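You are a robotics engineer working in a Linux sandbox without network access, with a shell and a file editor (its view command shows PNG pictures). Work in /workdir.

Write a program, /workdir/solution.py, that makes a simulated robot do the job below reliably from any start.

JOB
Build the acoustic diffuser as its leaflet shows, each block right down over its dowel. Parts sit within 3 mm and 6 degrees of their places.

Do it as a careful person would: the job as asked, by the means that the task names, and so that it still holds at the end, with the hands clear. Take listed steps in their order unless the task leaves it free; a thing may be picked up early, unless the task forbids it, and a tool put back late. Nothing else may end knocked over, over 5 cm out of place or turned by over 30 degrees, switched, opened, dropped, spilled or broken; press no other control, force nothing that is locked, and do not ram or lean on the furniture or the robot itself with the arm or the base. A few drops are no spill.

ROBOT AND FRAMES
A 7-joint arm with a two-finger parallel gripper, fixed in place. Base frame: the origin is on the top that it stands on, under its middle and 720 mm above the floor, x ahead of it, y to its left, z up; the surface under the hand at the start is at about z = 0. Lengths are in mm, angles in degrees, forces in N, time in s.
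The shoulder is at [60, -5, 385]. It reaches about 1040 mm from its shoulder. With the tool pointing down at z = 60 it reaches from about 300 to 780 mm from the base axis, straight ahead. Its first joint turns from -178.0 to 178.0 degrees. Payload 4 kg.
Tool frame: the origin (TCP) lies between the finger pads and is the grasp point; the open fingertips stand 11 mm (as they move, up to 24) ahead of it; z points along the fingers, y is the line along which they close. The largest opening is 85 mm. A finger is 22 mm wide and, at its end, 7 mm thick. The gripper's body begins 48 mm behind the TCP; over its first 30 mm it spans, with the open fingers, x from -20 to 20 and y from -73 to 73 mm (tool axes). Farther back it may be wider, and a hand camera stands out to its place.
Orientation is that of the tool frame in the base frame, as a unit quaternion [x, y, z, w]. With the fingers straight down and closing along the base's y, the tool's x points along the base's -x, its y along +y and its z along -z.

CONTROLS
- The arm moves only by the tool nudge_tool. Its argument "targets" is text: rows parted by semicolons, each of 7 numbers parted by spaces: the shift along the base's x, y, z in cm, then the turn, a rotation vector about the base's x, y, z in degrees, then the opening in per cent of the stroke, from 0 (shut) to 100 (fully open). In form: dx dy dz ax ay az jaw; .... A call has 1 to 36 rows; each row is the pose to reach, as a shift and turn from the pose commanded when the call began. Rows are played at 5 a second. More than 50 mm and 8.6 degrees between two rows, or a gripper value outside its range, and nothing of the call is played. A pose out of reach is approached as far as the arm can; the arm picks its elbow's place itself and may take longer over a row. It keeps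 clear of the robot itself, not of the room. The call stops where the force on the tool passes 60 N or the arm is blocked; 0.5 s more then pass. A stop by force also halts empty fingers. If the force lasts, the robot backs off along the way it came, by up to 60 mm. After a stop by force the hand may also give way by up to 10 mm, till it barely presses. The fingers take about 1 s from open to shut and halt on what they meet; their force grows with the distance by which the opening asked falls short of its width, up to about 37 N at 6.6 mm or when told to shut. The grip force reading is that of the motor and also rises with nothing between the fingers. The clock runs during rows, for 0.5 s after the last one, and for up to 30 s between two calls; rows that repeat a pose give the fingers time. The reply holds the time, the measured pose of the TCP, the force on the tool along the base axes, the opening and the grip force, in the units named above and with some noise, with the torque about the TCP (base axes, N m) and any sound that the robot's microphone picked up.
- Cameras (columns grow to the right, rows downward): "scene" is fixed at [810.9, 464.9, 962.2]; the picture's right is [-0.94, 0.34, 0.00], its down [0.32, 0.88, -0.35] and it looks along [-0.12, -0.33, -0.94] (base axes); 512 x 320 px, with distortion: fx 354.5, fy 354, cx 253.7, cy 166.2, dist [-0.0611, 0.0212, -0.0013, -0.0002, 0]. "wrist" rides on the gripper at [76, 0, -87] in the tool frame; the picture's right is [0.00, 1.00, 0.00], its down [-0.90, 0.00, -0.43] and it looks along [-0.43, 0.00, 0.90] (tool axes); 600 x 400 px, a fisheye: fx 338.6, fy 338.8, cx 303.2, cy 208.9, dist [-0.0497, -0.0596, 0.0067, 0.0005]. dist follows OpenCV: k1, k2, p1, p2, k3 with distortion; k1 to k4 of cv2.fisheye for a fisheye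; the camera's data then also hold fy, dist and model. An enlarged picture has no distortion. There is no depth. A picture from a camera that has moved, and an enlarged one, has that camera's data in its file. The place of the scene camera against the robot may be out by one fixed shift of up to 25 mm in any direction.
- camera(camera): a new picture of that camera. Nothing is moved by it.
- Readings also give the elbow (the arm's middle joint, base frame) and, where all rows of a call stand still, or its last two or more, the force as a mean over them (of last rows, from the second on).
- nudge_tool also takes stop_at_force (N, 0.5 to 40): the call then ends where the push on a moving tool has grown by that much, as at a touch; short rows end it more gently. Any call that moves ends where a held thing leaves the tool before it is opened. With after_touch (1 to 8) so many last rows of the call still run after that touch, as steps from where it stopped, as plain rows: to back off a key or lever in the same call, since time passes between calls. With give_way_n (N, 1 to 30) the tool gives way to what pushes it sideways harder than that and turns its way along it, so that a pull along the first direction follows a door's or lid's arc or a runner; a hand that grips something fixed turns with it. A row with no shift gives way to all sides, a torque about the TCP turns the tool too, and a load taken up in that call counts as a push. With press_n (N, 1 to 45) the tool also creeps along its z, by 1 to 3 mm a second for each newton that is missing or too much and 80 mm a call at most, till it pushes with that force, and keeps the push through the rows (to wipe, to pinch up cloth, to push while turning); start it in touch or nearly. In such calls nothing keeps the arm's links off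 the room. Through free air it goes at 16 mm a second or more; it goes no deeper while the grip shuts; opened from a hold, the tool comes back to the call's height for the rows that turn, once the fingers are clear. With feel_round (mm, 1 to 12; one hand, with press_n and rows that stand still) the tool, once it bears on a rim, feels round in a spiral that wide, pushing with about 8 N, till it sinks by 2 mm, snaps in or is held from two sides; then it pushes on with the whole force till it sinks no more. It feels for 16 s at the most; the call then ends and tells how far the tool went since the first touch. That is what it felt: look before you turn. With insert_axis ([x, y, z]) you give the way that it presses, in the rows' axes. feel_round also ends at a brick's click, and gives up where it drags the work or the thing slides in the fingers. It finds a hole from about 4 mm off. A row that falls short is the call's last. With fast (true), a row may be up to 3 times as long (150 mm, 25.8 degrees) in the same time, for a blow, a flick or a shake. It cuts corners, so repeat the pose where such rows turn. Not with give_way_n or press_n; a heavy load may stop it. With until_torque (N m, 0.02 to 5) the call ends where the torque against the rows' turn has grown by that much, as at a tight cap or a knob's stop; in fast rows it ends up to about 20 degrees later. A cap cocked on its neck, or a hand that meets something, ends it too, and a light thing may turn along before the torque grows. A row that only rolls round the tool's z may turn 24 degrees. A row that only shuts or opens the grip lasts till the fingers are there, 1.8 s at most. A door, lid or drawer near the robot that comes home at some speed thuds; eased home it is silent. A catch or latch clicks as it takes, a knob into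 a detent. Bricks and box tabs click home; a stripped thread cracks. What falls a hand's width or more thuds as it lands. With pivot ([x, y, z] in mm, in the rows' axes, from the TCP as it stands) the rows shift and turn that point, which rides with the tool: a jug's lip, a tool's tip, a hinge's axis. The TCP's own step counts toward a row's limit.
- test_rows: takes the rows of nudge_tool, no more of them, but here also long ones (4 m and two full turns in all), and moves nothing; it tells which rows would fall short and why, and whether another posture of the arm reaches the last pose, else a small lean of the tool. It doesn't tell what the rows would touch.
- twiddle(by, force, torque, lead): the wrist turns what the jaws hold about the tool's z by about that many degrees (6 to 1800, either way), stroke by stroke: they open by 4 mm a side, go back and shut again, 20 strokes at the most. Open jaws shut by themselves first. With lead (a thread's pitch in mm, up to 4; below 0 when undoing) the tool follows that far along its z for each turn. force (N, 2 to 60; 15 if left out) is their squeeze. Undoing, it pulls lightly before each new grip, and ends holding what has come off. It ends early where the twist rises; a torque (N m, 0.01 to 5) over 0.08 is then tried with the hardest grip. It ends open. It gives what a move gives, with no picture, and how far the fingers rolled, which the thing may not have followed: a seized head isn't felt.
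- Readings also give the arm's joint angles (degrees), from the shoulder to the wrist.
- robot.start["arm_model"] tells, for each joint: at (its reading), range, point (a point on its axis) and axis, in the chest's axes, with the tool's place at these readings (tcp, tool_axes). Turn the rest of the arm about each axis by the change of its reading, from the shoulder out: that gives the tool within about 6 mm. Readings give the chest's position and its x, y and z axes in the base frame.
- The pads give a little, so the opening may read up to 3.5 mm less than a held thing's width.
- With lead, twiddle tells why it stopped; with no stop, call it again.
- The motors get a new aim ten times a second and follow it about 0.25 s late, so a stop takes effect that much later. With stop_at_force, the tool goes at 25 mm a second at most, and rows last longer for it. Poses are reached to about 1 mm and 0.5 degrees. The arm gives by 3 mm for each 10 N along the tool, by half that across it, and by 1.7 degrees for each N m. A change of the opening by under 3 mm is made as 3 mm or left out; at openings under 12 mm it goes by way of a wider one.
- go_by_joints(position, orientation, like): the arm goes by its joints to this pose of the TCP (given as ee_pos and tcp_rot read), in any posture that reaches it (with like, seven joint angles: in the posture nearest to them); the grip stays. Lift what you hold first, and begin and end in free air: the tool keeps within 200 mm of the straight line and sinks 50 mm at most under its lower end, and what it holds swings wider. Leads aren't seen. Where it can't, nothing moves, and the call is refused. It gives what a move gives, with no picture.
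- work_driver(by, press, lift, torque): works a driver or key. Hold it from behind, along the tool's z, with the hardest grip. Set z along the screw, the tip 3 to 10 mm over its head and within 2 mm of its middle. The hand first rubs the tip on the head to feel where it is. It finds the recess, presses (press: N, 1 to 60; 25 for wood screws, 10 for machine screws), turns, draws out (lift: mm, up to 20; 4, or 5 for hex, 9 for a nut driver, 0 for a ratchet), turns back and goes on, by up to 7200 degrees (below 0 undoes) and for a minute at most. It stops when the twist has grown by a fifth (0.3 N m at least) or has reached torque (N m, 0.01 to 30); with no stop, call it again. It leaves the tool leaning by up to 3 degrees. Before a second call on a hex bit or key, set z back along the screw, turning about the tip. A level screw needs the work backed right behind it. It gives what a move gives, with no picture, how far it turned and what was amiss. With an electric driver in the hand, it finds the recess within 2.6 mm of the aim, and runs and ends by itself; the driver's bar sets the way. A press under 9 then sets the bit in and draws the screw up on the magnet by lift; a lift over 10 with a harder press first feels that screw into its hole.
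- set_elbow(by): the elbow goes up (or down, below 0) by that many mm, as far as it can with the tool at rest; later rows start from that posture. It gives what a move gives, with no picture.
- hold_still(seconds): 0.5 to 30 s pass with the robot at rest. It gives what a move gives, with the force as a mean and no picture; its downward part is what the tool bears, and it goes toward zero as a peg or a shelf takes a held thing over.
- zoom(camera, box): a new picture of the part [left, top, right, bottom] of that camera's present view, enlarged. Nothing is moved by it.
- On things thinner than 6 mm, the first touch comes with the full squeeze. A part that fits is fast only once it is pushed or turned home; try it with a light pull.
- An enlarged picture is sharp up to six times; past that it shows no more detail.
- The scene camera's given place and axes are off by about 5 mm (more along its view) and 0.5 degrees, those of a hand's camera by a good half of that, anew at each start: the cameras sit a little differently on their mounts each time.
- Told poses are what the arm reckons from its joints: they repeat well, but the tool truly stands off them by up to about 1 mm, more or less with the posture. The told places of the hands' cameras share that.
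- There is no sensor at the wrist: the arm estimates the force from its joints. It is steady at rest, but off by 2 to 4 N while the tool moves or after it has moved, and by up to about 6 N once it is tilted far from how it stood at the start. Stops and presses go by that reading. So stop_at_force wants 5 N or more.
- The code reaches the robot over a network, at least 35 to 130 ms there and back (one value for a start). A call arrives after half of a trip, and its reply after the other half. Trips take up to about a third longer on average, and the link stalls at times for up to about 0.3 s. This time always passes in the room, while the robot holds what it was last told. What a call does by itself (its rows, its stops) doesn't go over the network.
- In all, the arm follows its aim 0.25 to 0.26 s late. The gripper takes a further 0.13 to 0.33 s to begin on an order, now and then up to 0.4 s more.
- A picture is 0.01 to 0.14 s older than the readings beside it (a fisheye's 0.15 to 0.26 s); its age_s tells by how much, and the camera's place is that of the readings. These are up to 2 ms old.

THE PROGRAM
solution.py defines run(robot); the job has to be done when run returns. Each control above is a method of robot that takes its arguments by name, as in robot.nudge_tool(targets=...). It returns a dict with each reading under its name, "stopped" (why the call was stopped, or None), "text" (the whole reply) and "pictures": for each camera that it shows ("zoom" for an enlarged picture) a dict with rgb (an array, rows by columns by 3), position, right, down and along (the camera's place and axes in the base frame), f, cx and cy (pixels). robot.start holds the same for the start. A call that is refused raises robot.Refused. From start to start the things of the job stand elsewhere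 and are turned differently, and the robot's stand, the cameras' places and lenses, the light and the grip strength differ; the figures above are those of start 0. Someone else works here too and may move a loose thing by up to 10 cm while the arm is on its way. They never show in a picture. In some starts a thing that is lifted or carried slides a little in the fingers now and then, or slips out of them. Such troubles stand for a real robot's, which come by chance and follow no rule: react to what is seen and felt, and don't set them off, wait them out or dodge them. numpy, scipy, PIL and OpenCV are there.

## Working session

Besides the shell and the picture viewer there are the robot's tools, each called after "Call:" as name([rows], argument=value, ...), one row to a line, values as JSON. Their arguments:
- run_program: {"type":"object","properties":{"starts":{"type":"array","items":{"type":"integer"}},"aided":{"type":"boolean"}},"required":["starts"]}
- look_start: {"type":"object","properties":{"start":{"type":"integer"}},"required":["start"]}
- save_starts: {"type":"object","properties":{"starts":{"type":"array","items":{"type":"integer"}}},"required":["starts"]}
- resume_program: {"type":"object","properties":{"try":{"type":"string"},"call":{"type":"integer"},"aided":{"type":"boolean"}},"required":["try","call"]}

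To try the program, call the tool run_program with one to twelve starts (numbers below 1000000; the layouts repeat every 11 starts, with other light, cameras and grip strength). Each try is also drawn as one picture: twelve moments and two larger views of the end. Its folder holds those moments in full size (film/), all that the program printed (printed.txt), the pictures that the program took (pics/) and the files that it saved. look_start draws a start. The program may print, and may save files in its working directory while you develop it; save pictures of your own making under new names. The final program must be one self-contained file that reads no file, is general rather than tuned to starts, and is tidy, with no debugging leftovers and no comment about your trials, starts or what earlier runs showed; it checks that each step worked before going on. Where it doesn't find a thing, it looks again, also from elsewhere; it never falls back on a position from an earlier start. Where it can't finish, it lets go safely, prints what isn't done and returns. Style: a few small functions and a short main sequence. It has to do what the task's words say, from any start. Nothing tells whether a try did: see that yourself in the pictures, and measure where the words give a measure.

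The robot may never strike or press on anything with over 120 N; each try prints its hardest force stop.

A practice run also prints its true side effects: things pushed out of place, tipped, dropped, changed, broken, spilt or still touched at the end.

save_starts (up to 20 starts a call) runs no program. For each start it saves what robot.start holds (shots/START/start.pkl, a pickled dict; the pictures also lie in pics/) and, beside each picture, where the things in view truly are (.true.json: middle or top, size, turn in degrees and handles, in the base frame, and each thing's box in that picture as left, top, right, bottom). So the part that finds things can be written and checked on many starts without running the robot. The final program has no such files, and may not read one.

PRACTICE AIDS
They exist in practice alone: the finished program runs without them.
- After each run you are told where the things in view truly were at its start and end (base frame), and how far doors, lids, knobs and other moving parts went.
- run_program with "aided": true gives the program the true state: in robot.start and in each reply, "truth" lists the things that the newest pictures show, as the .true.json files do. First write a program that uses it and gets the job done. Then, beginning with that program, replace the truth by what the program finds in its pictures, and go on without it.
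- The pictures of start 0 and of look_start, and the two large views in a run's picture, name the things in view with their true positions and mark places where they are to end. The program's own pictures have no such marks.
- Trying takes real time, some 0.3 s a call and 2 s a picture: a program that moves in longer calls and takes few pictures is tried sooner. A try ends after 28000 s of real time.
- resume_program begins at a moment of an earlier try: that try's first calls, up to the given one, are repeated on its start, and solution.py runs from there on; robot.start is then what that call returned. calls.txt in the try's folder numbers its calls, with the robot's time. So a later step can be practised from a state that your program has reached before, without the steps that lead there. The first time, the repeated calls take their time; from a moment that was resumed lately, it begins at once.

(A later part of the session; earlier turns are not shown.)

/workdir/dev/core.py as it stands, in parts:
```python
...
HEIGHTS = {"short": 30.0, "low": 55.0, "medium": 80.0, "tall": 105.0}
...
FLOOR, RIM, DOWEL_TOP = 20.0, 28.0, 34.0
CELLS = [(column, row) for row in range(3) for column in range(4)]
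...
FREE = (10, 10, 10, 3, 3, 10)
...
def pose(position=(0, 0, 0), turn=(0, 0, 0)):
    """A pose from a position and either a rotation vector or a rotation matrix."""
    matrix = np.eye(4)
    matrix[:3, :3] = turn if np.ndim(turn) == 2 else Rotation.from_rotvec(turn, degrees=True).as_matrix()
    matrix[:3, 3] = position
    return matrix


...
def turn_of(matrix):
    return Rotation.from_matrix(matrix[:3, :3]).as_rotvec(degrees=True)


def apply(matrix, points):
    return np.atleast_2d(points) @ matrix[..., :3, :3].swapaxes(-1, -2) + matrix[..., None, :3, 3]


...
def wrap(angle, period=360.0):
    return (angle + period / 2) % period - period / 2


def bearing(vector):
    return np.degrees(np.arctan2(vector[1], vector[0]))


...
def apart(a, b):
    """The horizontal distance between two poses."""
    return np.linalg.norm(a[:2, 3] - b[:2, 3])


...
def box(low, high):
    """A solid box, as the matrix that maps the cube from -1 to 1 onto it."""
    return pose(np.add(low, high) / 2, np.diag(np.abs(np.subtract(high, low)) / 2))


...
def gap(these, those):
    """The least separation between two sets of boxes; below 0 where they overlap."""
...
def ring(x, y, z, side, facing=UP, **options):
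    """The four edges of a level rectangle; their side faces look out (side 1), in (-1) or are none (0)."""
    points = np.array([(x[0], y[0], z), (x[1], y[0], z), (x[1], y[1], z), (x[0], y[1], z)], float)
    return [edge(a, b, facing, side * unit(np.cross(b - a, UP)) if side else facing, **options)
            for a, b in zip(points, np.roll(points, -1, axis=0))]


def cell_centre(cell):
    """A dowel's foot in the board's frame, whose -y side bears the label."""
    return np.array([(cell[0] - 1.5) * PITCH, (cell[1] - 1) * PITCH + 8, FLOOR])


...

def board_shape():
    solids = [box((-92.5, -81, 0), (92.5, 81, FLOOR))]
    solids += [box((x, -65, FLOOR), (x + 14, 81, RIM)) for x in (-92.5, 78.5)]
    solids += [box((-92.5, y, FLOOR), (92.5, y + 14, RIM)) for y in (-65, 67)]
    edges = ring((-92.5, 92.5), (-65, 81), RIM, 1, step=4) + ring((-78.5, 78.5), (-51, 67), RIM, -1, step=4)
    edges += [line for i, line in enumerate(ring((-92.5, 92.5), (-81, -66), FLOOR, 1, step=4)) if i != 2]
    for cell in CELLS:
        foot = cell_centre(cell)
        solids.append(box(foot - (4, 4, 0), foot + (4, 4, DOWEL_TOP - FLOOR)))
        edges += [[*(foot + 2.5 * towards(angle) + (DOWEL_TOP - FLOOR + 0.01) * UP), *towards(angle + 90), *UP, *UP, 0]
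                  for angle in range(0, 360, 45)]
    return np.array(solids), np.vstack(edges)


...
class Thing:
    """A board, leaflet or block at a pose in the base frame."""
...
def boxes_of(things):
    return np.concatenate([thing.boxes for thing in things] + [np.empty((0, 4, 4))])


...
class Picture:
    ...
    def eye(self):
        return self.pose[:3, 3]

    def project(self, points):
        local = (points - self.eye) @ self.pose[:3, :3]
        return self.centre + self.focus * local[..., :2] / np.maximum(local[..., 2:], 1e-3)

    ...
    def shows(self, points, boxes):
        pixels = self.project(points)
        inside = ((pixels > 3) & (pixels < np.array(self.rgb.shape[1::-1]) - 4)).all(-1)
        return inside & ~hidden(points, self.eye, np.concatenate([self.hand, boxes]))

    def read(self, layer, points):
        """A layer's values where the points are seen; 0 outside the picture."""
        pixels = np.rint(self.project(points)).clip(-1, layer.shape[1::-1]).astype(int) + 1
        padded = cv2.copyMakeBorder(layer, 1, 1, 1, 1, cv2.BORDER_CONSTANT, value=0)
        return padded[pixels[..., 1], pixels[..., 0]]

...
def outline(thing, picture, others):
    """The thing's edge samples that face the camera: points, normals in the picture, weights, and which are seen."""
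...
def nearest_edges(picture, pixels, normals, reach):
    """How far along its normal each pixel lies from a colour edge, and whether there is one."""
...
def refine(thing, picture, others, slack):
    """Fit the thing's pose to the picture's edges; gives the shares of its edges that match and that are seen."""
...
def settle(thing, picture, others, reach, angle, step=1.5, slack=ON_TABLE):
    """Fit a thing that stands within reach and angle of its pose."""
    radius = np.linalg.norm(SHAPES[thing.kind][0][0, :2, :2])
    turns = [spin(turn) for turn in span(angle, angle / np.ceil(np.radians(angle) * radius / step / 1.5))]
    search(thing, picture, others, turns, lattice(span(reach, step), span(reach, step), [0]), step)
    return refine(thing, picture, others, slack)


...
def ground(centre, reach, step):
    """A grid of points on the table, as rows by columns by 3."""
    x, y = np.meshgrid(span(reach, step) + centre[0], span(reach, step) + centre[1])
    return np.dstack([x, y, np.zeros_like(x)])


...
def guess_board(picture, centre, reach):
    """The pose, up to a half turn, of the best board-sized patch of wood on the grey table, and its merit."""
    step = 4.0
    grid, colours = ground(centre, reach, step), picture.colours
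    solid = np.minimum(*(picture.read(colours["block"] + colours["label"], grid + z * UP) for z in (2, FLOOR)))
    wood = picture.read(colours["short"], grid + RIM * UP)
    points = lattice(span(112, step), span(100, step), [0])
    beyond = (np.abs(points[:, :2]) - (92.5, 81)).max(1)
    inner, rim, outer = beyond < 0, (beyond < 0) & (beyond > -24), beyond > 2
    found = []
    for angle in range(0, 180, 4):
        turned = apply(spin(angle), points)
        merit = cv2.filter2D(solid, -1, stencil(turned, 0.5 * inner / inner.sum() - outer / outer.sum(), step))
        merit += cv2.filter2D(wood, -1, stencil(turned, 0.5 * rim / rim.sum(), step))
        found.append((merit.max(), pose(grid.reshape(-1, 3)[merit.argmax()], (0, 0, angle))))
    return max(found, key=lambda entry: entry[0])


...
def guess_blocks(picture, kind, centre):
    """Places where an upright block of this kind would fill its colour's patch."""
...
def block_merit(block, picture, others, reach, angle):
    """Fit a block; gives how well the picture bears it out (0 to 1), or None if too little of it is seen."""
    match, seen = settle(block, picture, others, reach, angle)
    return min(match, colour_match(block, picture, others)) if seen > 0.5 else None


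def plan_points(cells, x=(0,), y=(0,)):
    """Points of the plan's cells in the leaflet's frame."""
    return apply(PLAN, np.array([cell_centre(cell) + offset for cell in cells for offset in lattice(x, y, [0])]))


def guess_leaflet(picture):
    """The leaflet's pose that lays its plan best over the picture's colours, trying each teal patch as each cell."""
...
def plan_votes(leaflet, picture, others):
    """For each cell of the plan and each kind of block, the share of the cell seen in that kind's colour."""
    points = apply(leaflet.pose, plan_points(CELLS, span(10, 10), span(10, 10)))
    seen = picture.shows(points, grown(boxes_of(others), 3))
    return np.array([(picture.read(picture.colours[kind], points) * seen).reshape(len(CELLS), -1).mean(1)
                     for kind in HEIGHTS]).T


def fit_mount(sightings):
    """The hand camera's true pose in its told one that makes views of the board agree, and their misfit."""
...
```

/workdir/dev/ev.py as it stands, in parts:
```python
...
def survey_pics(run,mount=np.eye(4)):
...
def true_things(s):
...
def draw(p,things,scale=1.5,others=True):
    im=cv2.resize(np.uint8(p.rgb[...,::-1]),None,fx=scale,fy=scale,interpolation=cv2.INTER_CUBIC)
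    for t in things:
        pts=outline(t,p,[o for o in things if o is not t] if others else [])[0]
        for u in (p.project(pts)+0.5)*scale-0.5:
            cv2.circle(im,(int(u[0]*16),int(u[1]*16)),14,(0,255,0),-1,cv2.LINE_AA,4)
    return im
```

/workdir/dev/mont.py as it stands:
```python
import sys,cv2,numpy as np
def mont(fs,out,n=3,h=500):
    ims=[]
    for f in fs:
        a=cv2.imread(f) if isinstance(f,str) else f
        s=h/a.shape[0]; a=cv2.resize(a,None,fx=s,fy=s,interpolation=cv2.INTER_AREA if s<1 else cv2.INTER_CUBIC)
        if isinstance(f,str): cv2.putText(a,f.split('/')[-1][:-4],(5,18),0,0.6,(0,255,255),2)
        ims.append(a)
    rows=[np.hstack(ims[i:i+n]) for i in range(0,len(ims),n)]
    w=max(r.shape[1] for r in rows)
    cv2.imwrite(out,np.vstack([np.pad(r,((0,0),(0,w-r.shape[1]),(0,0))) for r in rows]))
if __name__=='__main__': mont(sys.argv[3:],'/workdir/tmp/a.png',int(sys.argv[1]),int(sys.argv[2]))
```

```bash
cd /workdir; cat > tmp/t3.py <<'E'
import sys; sys.path.insert(0,'dev')
from ev import *
import collections
def sightings(s):
    scene,P=survey_pics(f'010_start{s}')
    tb=[t for t in true_things(s) if t.kind=='board'][0]
    sight=[]
    for p in P:
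        if p.name=='wide': continue
        b=Thing('board',tb.pose.copy()); settle(b,p,[],10,3,2.0); refine(b,p,[],FREE); refine(b,p,[],FREE); sight.append((p,b))
    M,res=fit_mount(sight)
    for p,b in sight:
        old=p.pose; p.pose=p.told@M; b.pose=p.pose@np.linalg.inv(old)@b.pose
    return sight
G=collections.defaultdict(list); Z=[]; D=collections.defaultdict(list)
for s in range(11):
    S=sightings(s)
    Z.append([b.pose[2,3] for p,b in S]+[S[0][0].eye[2],S[3][0].eye[2]])
    for p,b in S:
        pts,n,w,seen=outline(b,p,[])
        px=p.project(pts); off,f=nearest_edges(p,px,n,2.5)
        size=(pts-p.eye)@p.pose[:3,2]/p.focus
        loc=apply(np.linalg.inv(b.pose),pts)
        n3=np.column_stack([n,0*off])@p.pose[:3,:3].T@b.pose[:3,:3]
        for l,o,ok,v,ww in zip(loc,off*size,f,n3,w):
            if not ok: continue
            if l[2]>33:
                c=min(CELLS,key=lambda c:np.linalg.norm(cell_centre(c)[:2]-l[:2])); D[c,p.name].append((v[0],v[1],np.sign(v[:2]@(l-cell_centre(c))[:2]),o)); continue
            ax=0 if abs(v[0])>abs(v[1]) else 1
            G[(ax,int(round(l[ax]/2)*2) if 0 else min((-92.5,-78.5,78.5,92.5) if ax==0 else (-81,-65,-51,67,81),key=lambda q:abs(q-l[ax])),int(l[2]>24),ww,p.name)].append(o*np.sign(v[ax]))
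print(np.array(Z)); print(np.mean(Z,0))
for k in sorted(G): print(k,len(G[k]),'%.2f +- %.2f'%(np.median(G[k]),np.std(G[k])))
for c in CELLS:
    print(c,[np.linalg.lstsq(np.array(D[c,n])[:,:3],np.array(D[c,n])[:,3],rcond=None)[0] for n in('board','near')])
E
python3 tmp/t3.py
```

```text
[[  0.52  -0.73   0.27  -0.   443.44 279.77]
 [ -0.07  -0.06  -0.11   0.11 449.18 285.78]
 [ -0.3   -0.19  -0.     0.57 441.92 279.6 ]
 [ -0.32  -0.56   0.2    0.67 444.28 282.3 ]
 [ -0.33  -0.38  -0.07   0.66 449.41 286.75]
 [  0.46  -0.49  -0.11   0.13 445.61 283.29]
 [  0.04  -0.27   0.28  -0.13 446.72 284.42]
 [ -0.05  -0.33  -0.16   0.4  447.31 285.07]
 [  0.48  -0.46  -0.3    0.2  444.91 282.44]
 [ -0.31  -0.02  -0.04   0.43 438.47 276.79]
 [ -0.02  -0.32   0.14   0.13 447.19 283.77]]
[  0.01  -0.35   0.01   0.29 445.31 282.72]
(0, -92.5, 0, np.float64(1.0), 'board') 96 0.17 +- 0.17
(0, -92.5, 0, np.float64(1.0), 'near') 22 0.20 +- 0.11
(0, -92.5, 1, np.float64(1.0), 'board') 1179 -0.04 +- 0.07
(0, -92.5, 1, np.float64(1.0), 'near') 353 -0.08 +- 0.07
(0, -78.5, 1, np.float64(0.4), 'board') 952 0.04 +- 0.08
(0, -78.5, 1, np.float64(0.4), 'near') 308 0.09 +- 0.12
(0, 78.5, 1, np.float64(0.4), 'board') 935 -0.06 +- 0.08
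(0, 78.5, 1, np.float64(0.4), 'near') 313 -0.07 +- 0.07
(0, 92.5, 0, np.float64(1.0), 'board') 91 -0.11 +- 0.16
(0, 92.5, 0, np.float64(1.0), 'near') 33 -0.09 +- 0.22
(0, 92.5, 1, np.float64(1.0), 'board') 1150 0.04 +- 0.08
(0, 92.5, 1, np.float64(1.0), 'near') 386 0.08 +- 0.08
(1, -81, 0, np.float64(1.0), 'board') 1476 0.01 +- 0.08
(1, -81, 0, np.float64(1.0), 'near') 496 0.02 +- 0.08
(1, -65, 1, np.float64(0.4), 'board') 46 -0.02 +- 0.07
(1, -65, 1, np.float64(1.0), 'board') 1440 0.03 +- 0.07
(1, -65, 1, np.float64(1.0), 'near') 494 0.04 +- 0.07
(1, -51, 1, np.float64(0.4), 'board') 1196 0.08 +- 0.10
(1, -51, 1, np.float64(0.4), 'near') 425 0.06 +- 0.08
(1, -51, 1, np.float64(1.0), 'board') 78 -0.17 +- 0.10
(1, 67, 1, np.float64(0.4), 'board') 1187 -0.11 +- 0.07
(1, 67, 1, np.float64(0.4), 'near') 423 -0.16 +- 0.08
(1, 67, 1, np.float64(1.0), 'board') 78 0.13 +- 0.12
(1, 81, 1, np.float64(0.4), 'board') 46 0.18 +- 0.16
(1, 81, 1, np.float64(1.0), 'board') 1430 -0.03 +- 0.07
(1, 81, 1, np.float64(1.0), 'near') 483 -0.04 +- 0.06
(0, 0) [array([-0.2 , -0.18, -0.04]), array([-0.24, -0.11, -0.02])]
(1, 0) [array([-0.06, -0.17, -0.07]), array([-0.03, -0.17, -0.07])]
(2, 0) [array([ 0.1 , -0.12, -0.06]), array([ 0.08, -0.17, -0.09])]
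(3, 0) [array([ 0.26, -0.16, -0.08]), array([ 0.22, -0.17, -0.09])]
(0, 1) [array([-0.22, -0.01, -0.04]), array([-0.22,  0.07, -0.02])]
(1, 1) [array([-0.06,  0.04, -0.05]), array([-0.12,  0.02,  0.02])]
(2, 1) [array([ 0.11,  0.03, -0.03]), array([ 0.07,  0.04, -0.03])]
(3, 1) [array([ 0.26,  0.03, -0.05]), array([ 0.24,  0.01, -0.08])]
(0, 2) [array([-0.19,  0.17, -0.05]), array([-0.19,  0.16, -0.08])]
(1, 2) [array([-0.05,  0.15, -0.05]), array([-0.03,  0.15, -0.05])]
(2, 2) [array([ 0.08,  0.16, -0.05]), array([ 0.1 ,  0.1 , -0.07])]
(3, 2) [array([ 0.23,  0.13, -0.06]), array([ 0.25,  0.17, -0.06])]
```

```bash
cd /workdir; python3 - <<'E'
s=open('src/a_head.py').read()
old=s[s.index('def board_shape():'):s.index('    for cell in CELLS:\n        foot')]
new='''def board_shape():
    """A tray with twelve dowels and, on its -y side, a ledge that bears the label."""
    x, y = 92.2, 80.7
    solids = [box((-x, -y, 0), (x, y, FLOOR))]
    solids += [box((left, 16 - y, FLOOR), (left + 14, y, RIM)) for left in (-x, x - 14)]
    solids += [box((-x, front, FLOOR), (x, front + 14, RIM)) for front in (16 - y, y - 14)]
    edges = ring((-x, x), (16 - y, y), RIM, 1, step=4) + ring((14 - x, x - 14), (30 - y, y - 14), RIM, -1, step=4)
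    edges += [line for i, line in enumerate(ring((-x, x), (-y, 15 - y), FLOOR, 1, step=4)) if i != 2]
'''
s=s.replace(old,new)
open('src/a_head.py','w').write(s)
s=open('src/b_vision.py').read()
s=s.replace("grid, colours = ground(centre, reach, step), picture.colours","grid, colours = ground(centre, reach + 150, step), picture.colours")
open('src/b_vision.py','w').write(s)
E
cat src/[a-z]_*.py > dev/core.py
cat >> dev/ev.py <<'E'
def calibrated(s,run='010'):
    scene,P=survey_pics(f'{run}_start{s}')
    tb=[t for t in true_things(s) if t.kind=='board'][0]
    sight=[]
    for p in P:
        if p.name=='wide': continue
        b=Thing('board',tb.pose.copy()); settle(b,p,[],10,3,2.0); refine(b,p,[],FREE); refine(b,p,[],FREE); sight.append((p,b))
    M,res=fit_mount(sight)
    for p,b in sight: b.pose=p.told@M@np.linalg.inv(p.pose)@b.pose
    for p in P: p.pose=p.told@M
    return scene,P,sight
E
cat > tmp/t4.py <<'E'
import sys; sys.path.insert(0,'dev')
from ev import *
from mont import mont
Z=[];ims=[]
for s in range(11):
    scene,P,S=calibrated(s); Z.append([b.pose[2,3] for p,b in S])
    T=true_things(s); tl=[t for t in T if t.kind=='leaflet'][0]
    out=[]
    for p in [scene]+P:
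        if p is not scene and p.name!='wide': continue
        t0=time.time(); l=guess_leaflet(p)
        vis=p.shows(apply(tl.pose,plan_points(CELLS)),np.empty((0,4,4))).sum()
        if l is None: out.append(f'{vis}:-'); continue
        e=np.linalg.inv(tl.pose)@l.pose
        r=settle(l,p,[],10,6,2.0)
        e2=np.linalg.inv(tl.pose)@l.pose
        out.append(f'{vis}:({e[0,3]:.0f},{e[1,3]:.0f},{turn_of(e)[2]:.0f})>({e2[0,3]:.1f},{e2[1,3]:.1f},{turn_of(e2)[2]:.1f}|{r[0]:.2f},{r[1]:.2f})')
        if s in(0,5,6,10) and p is not scene and len(ims)<6 and vis==12: ims.append(draw(p,[l],1.3))
    print(s,' '.join(out),'%.1f'%(time.time()-t0))
print(np.mean(Z,0))
mont(ims,'tmp/a.png',3,640)
E
python3 tmp/t4.py
```

```text
0 12:(0,-2,-2)>(-1.2,-7.1,-0.1|0.90,0.96) 11:(7,12,-5)>(0.9,-0.2,-0.2|0.86,0.54) 0:- 12:(5,11,-5)>(-0.1,-0.6,0.0|0.93,0.80) 0:(-140,-170,70)>(-138.2,-159.4,74.8|0.31,0.75) 11:(2,4,-2)>(-0.6,-1.6,0.1|0.92,0.71) 0:- 0.4
1 12:- 12:(4,8,-4)>(0.0,-1.6,0.2|0.91,0.81) 1:- 11:(4,13,-4)>(0.3,-0.5,0.2|0.90,0.53) 0:- 12:(0,3,-1)>(-0.2,-0.7,0.3|0.89,0.80) 1:(-1,2,-1)>(-1.8,-1.1,0.3|0.97,0.24) 0.5
2 12:(10,2,-1)>(10.0,-1.3,-0.8|0.86,1.00) 12:(-2,-5,2)>(-0.3,0.7,-0.4|0.89,0.67) 0:- 12:(3,9,-4)>(-1.0,0.3,-0.3|0.93,0.80) 0:- 12:(-4,-6,2)>(-1.4,-0.2,-0.2|0.89,0.81) 0:- 0.5
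3 12:(14,-2,-2)>(14.8,-5.5,-0.0|0.84,1.00) 12:(7,12,-5)>(-0.5,0.3,-0.3|0.93,0.71) 8:- 12:(4,12,-5)>(-1.1,1.6,-0.3|0.94,0.82) 0:(-1,-1,1)>(-0.1,0.8,-0.3|0.83,0.13) 12:(1,4,-2)>(0.5,0.6,-0.3|0.93,0.85) 0:- 0.4
4 12:(10,11,0)>(8.6,4.7,-0.5|0.87,0.93) 12:(3,5,-3)>(0.2,-0.9,-0.4|0.94,0.82) 10:- 12:(7,11,-6)>(0.7,-0.5,-0.5|0.92,0.71) 0:- 12:(1,6,-3)>(-1.5,-0.1,-0.2|0.91,0.86) 0:(104,-28,-144)>(104.9,-10.0,-137.4|0.35,0.63) 0.6
5 12:- 12:(8,14,-6)>(2.5,1.2,-0.9|0.94,0.80) 0:- 10:(9,16,-6)>(2.2,2.4,-1.0|0.90,0.52) 0:- 12:(-0,1,-0)>(0.7,2.1,-0.6|0.93,0.73) 0:- 0.3
6 12:(8,20,-4)>(4.4,8.6,0.0|0.96,0.86) 12:(0,4,-1)>(-0.4,-0.8,0.3|0.93,0.86) 1:(-135,30,-13)>(-122.8,32.2,-12.6|0.33,0.82) 0:(4,9,-4)>(-1.1,-0.6,0.4|0.85,0.20) 0:- 12:(2,8,-4)>(-2.4,-3.1,0.4|0.94,0.76) 12:- 0.4
7 12:(-14,31,-3)>(-11.9,19.1,-0.2|0.96,1.00) 12:(1,5,-3)>(-1.8,-0.8,-0.6|0.94,0.83) 8:(-154,-53,21)>(-167.8,-46.3,17.5|0.24,0.41) 12:(5,11,-6)>(-1.3,-0.7,-0.8|0.92,0.78) 0:(6,13,-6)>(15.1,-0.3,-0.5|0.65,0.04) 12:(0,4,-3)>(-2.2,-1.0,-0.5|0.93,0.86) 0:(-151,-24,9)>(-141.9,-11.8,9.6|0.28,0.45) 0.6
8 12:(13,-4,-1)>(11.9,-3.6,-0.4|0.86,1.00) 11:(8,14,-7)>(0.0,0.4,-0.7|0.93,0.66) 0:- 11:(-6,-12,5)>(0.5,1.9,-0.9|0.90,0.57) 0:- 12:(5,10,-4)>(-0.9,1.2,-0.4|0.92,0.82) 0:- 0.3
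9 12:(18,2,-2)>(16.6,-7.0,-0.0|0.90,0.95) 12:(-1,-5,1)>(1.2,1.1,0.1|0.90,0.49) 0:- 12:(6,12,-5)>(0.8,0.1,0.2|0.91,0.74) 0:- 11:(-4,-6,4)>(0.6,0.5,0.2|0.89,0.71) 0:- 0.4
10 12:(27,-7,-3)>(25.0,-14.2,-0.6|0.89,0.99) 0:- 12:(4,11,-6)>(-2.1,-2.0,-0.1|0.91,0.74) 12:(4,13,-6)>(-2.0,-0.6,-0.1|0.92,0.80) 12:(2,5,-3)>(-0.9,-1.6,-0.1|0.96,0.89) 10:(1,-3,-3)>(-2.5,-2.4,0.2|0.90,0.54) 0:- 0.4
[ 0.14 -0.19  0.16 -0.1 ]
```

View /workdir/tmp/a.png

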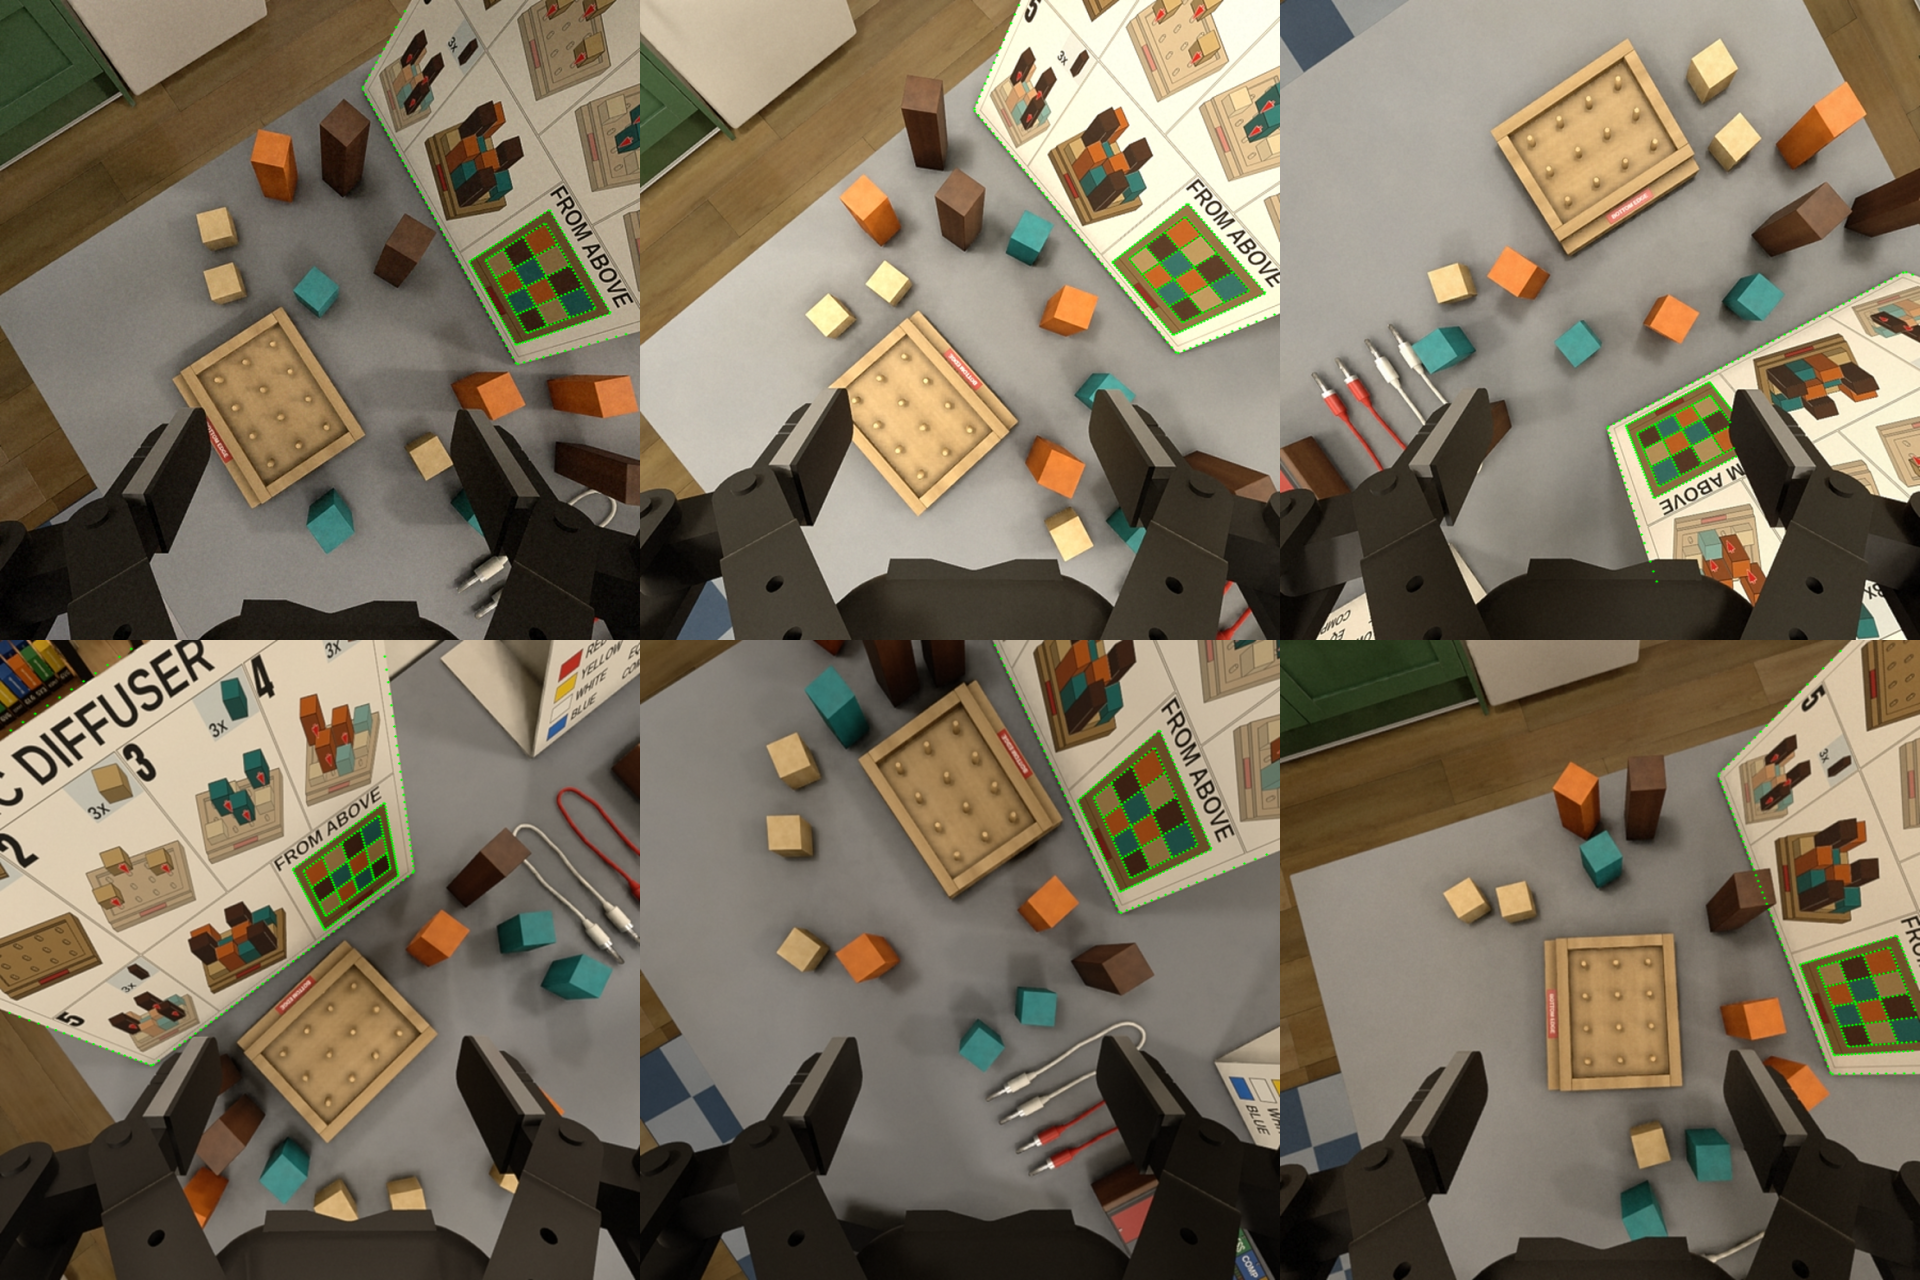

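```bash
cd /workdir; cat > tmp/t5.py <<'E'
import sys; sys.path.insert(0,'dev')
from ev import *
from mont import mont
TRUE=np.array([0,2,1,3, 3,1,2,0, 2,0,3,1])
good=[];bad=[];miss=0;tot=0
for s in range(11):
    scene,P,S=calibrated(s)
    T=true_things(s); tl=[t for t in T if t.kind=='leaflet'][0]; tb=S[0][1]
    blocks=[t for t in T if t.kind in HEIGHTS]
    out=[];found=np.zeros(len(blocks),int)
    t0=time.time()
    for p in P:
        if p.name!='wide': continue
        l=Thing('leaflet',tl.pose.copy()); r=settle(l,p,[],10,6,2.0)
        if r[0]>0.8 and r[1]>0.4:
            v=plan_votes(l,p,[])
            right=v[np.arange(12),TRUE]; v2=v.copy(); v2[np.arange(12),TRUE]=0
            out.append('%d/%.2f'%((right>0.6).sum(),v2.max()))
        for kind in HEIGHTS:
            for spot in guess_blocks(p,kind,tb.pose[:2,3]):
                b=Thing(kind,pose(spot))
                if gap(b.boxes,boxes_of([tl,tb]))<-10: continue
                m=block_merit(b,p,[tl,tb],12,45)
                d=[apart(b.pose,t.pose) if t.kind==kind else 999 for t in blocks]; i=int(np.argmin(d))
                ye=wrap(bearing(b.pose[:,0])-bearing(blocks[i].pose[:,0]),90)
                if m is None: continue
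                if d[i]<5 and abs(ye)<6: good.append((m,d[i],ye)); found[i]+=m>0.6
                else: bad.append((m,s,p.file[-12:],kind,round(d[i]),round(ye)))
    print(s,out,found,'%.1f'%(time.time()-t0))
g=np.array(good); print(np.percentile(g[:,0],[0,1,5,10,25,50]),np.percentile(g[:,1],[50,90,100]),np.percentile(abs(g[:,2]),[50,90,100]))
print(len(g),len(bad)); [print(b) for b in sorted(bad,reverse=True)[:15]]
E
python3 tmp/t5.py
```

```text
0 ['11/0.00', '12/0.00', '11/0.00'] [4 4 4 4 5 2 3 4 3 4 2 3] 12.6
1 ['12/0.00', '10/0.00', '12/0.00'] [3 5 3 5 5 3 4 4 2 5 3 3] 15.0
2 ['12/0.00', '12/0.00', '12/0.00'] [3 5 4 3 3 3 4 4 2 4 1 2] 16.1
3 ['12/0.00', '12/0.00', '12/0.00'] [4 5 3 3 5 2 2 4 5 4 2 4] 13.0
4 ['12/0.00', '12/0.00', '12/0.00'] [3 4 3 4 3 4 5 3 5 4 2 4] 12.6
5 ['12/0.00', '10/0.00', '11/0.11'] [5 3 2 2 3 2 4 2 1 3 1 2] 12.0
6 ['12/0.00', '12/0.00', '12/0.33'] [3 2 5 3 4 3 3 3 4 3 2 2] 11.9
7 ['12/0.00', '12/0.00', '12/0.00'] [3 4 3 4 4 3 4 4 5 5 2 5] 12.3
8 ['10/0.00', '11/0.00', '12/0.00'] [4 5 4 4 5 3 4 4 4 3 3 3] 13.9
9 ['11/0.00', '12/0.00', '11/0.11'] [3 5 4 3 4 2 2 4 3 3 2 2] 12.3
10 ['12/0.00', '12/0.00', '12/0.00', '10/0.00'] [4 6 3 4 4 4 5 4 3 3 3 4] 13.1
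[0.45 0.56 0.67 0.72 0.81 0.88] [1.4  2.75 4.13] [0.41 1.02 3.55]
463 218
(np.float64(0.7692307692307693), 5, '020_zoom.png', 'short', 6, 0)
(np.float32(0.6666666), 8, '020_zoom.png', 'short', 452, 34)
(np.float64(0.6349206349206349), 0, '020_zoom.png', 'short', 661, 4)
(np.float64(0.5544554455445545), 9, '020_zoom.png', 'short', 609, -11)
(np.float32(0.54629636), 0, '012_zoom.png', 'low', 498, -11)
(np.float64(0.5362318840579711), 0, '008_zoom.png', 'short', 716, 37)
(np.float64(0.5333333333333333), 4, '005_zoom.png', 'short', 382, -1)
(np.float64(0.5294117647058824), 10, '008_zoom.png', 'short', 282, -15)
(np.float64(0.5098039215686274), 6, '012_zoom.png', 'short', 247, -23)
(np.float64(0.5098039215686274), 0, '008_zoom.png', 'short', 309, 17)
(np.float64(0.5079365079365079), 8, '008_zoom.png', 'short', 418, -24)
(np.float64(0.49019607843137253), 5, '005_zoom.png', 'short', 111, -2)
(np.float64(0.49019607843137253), 3, '008_zoom.png', 'short', 247, -12)
(np.float64(0.49019607843137253), 1, '008_zoom.png', 'short', 246, -15)
(np.float64(0.4875), 6, '015_zoom.png', 'short', 288, 28)
```

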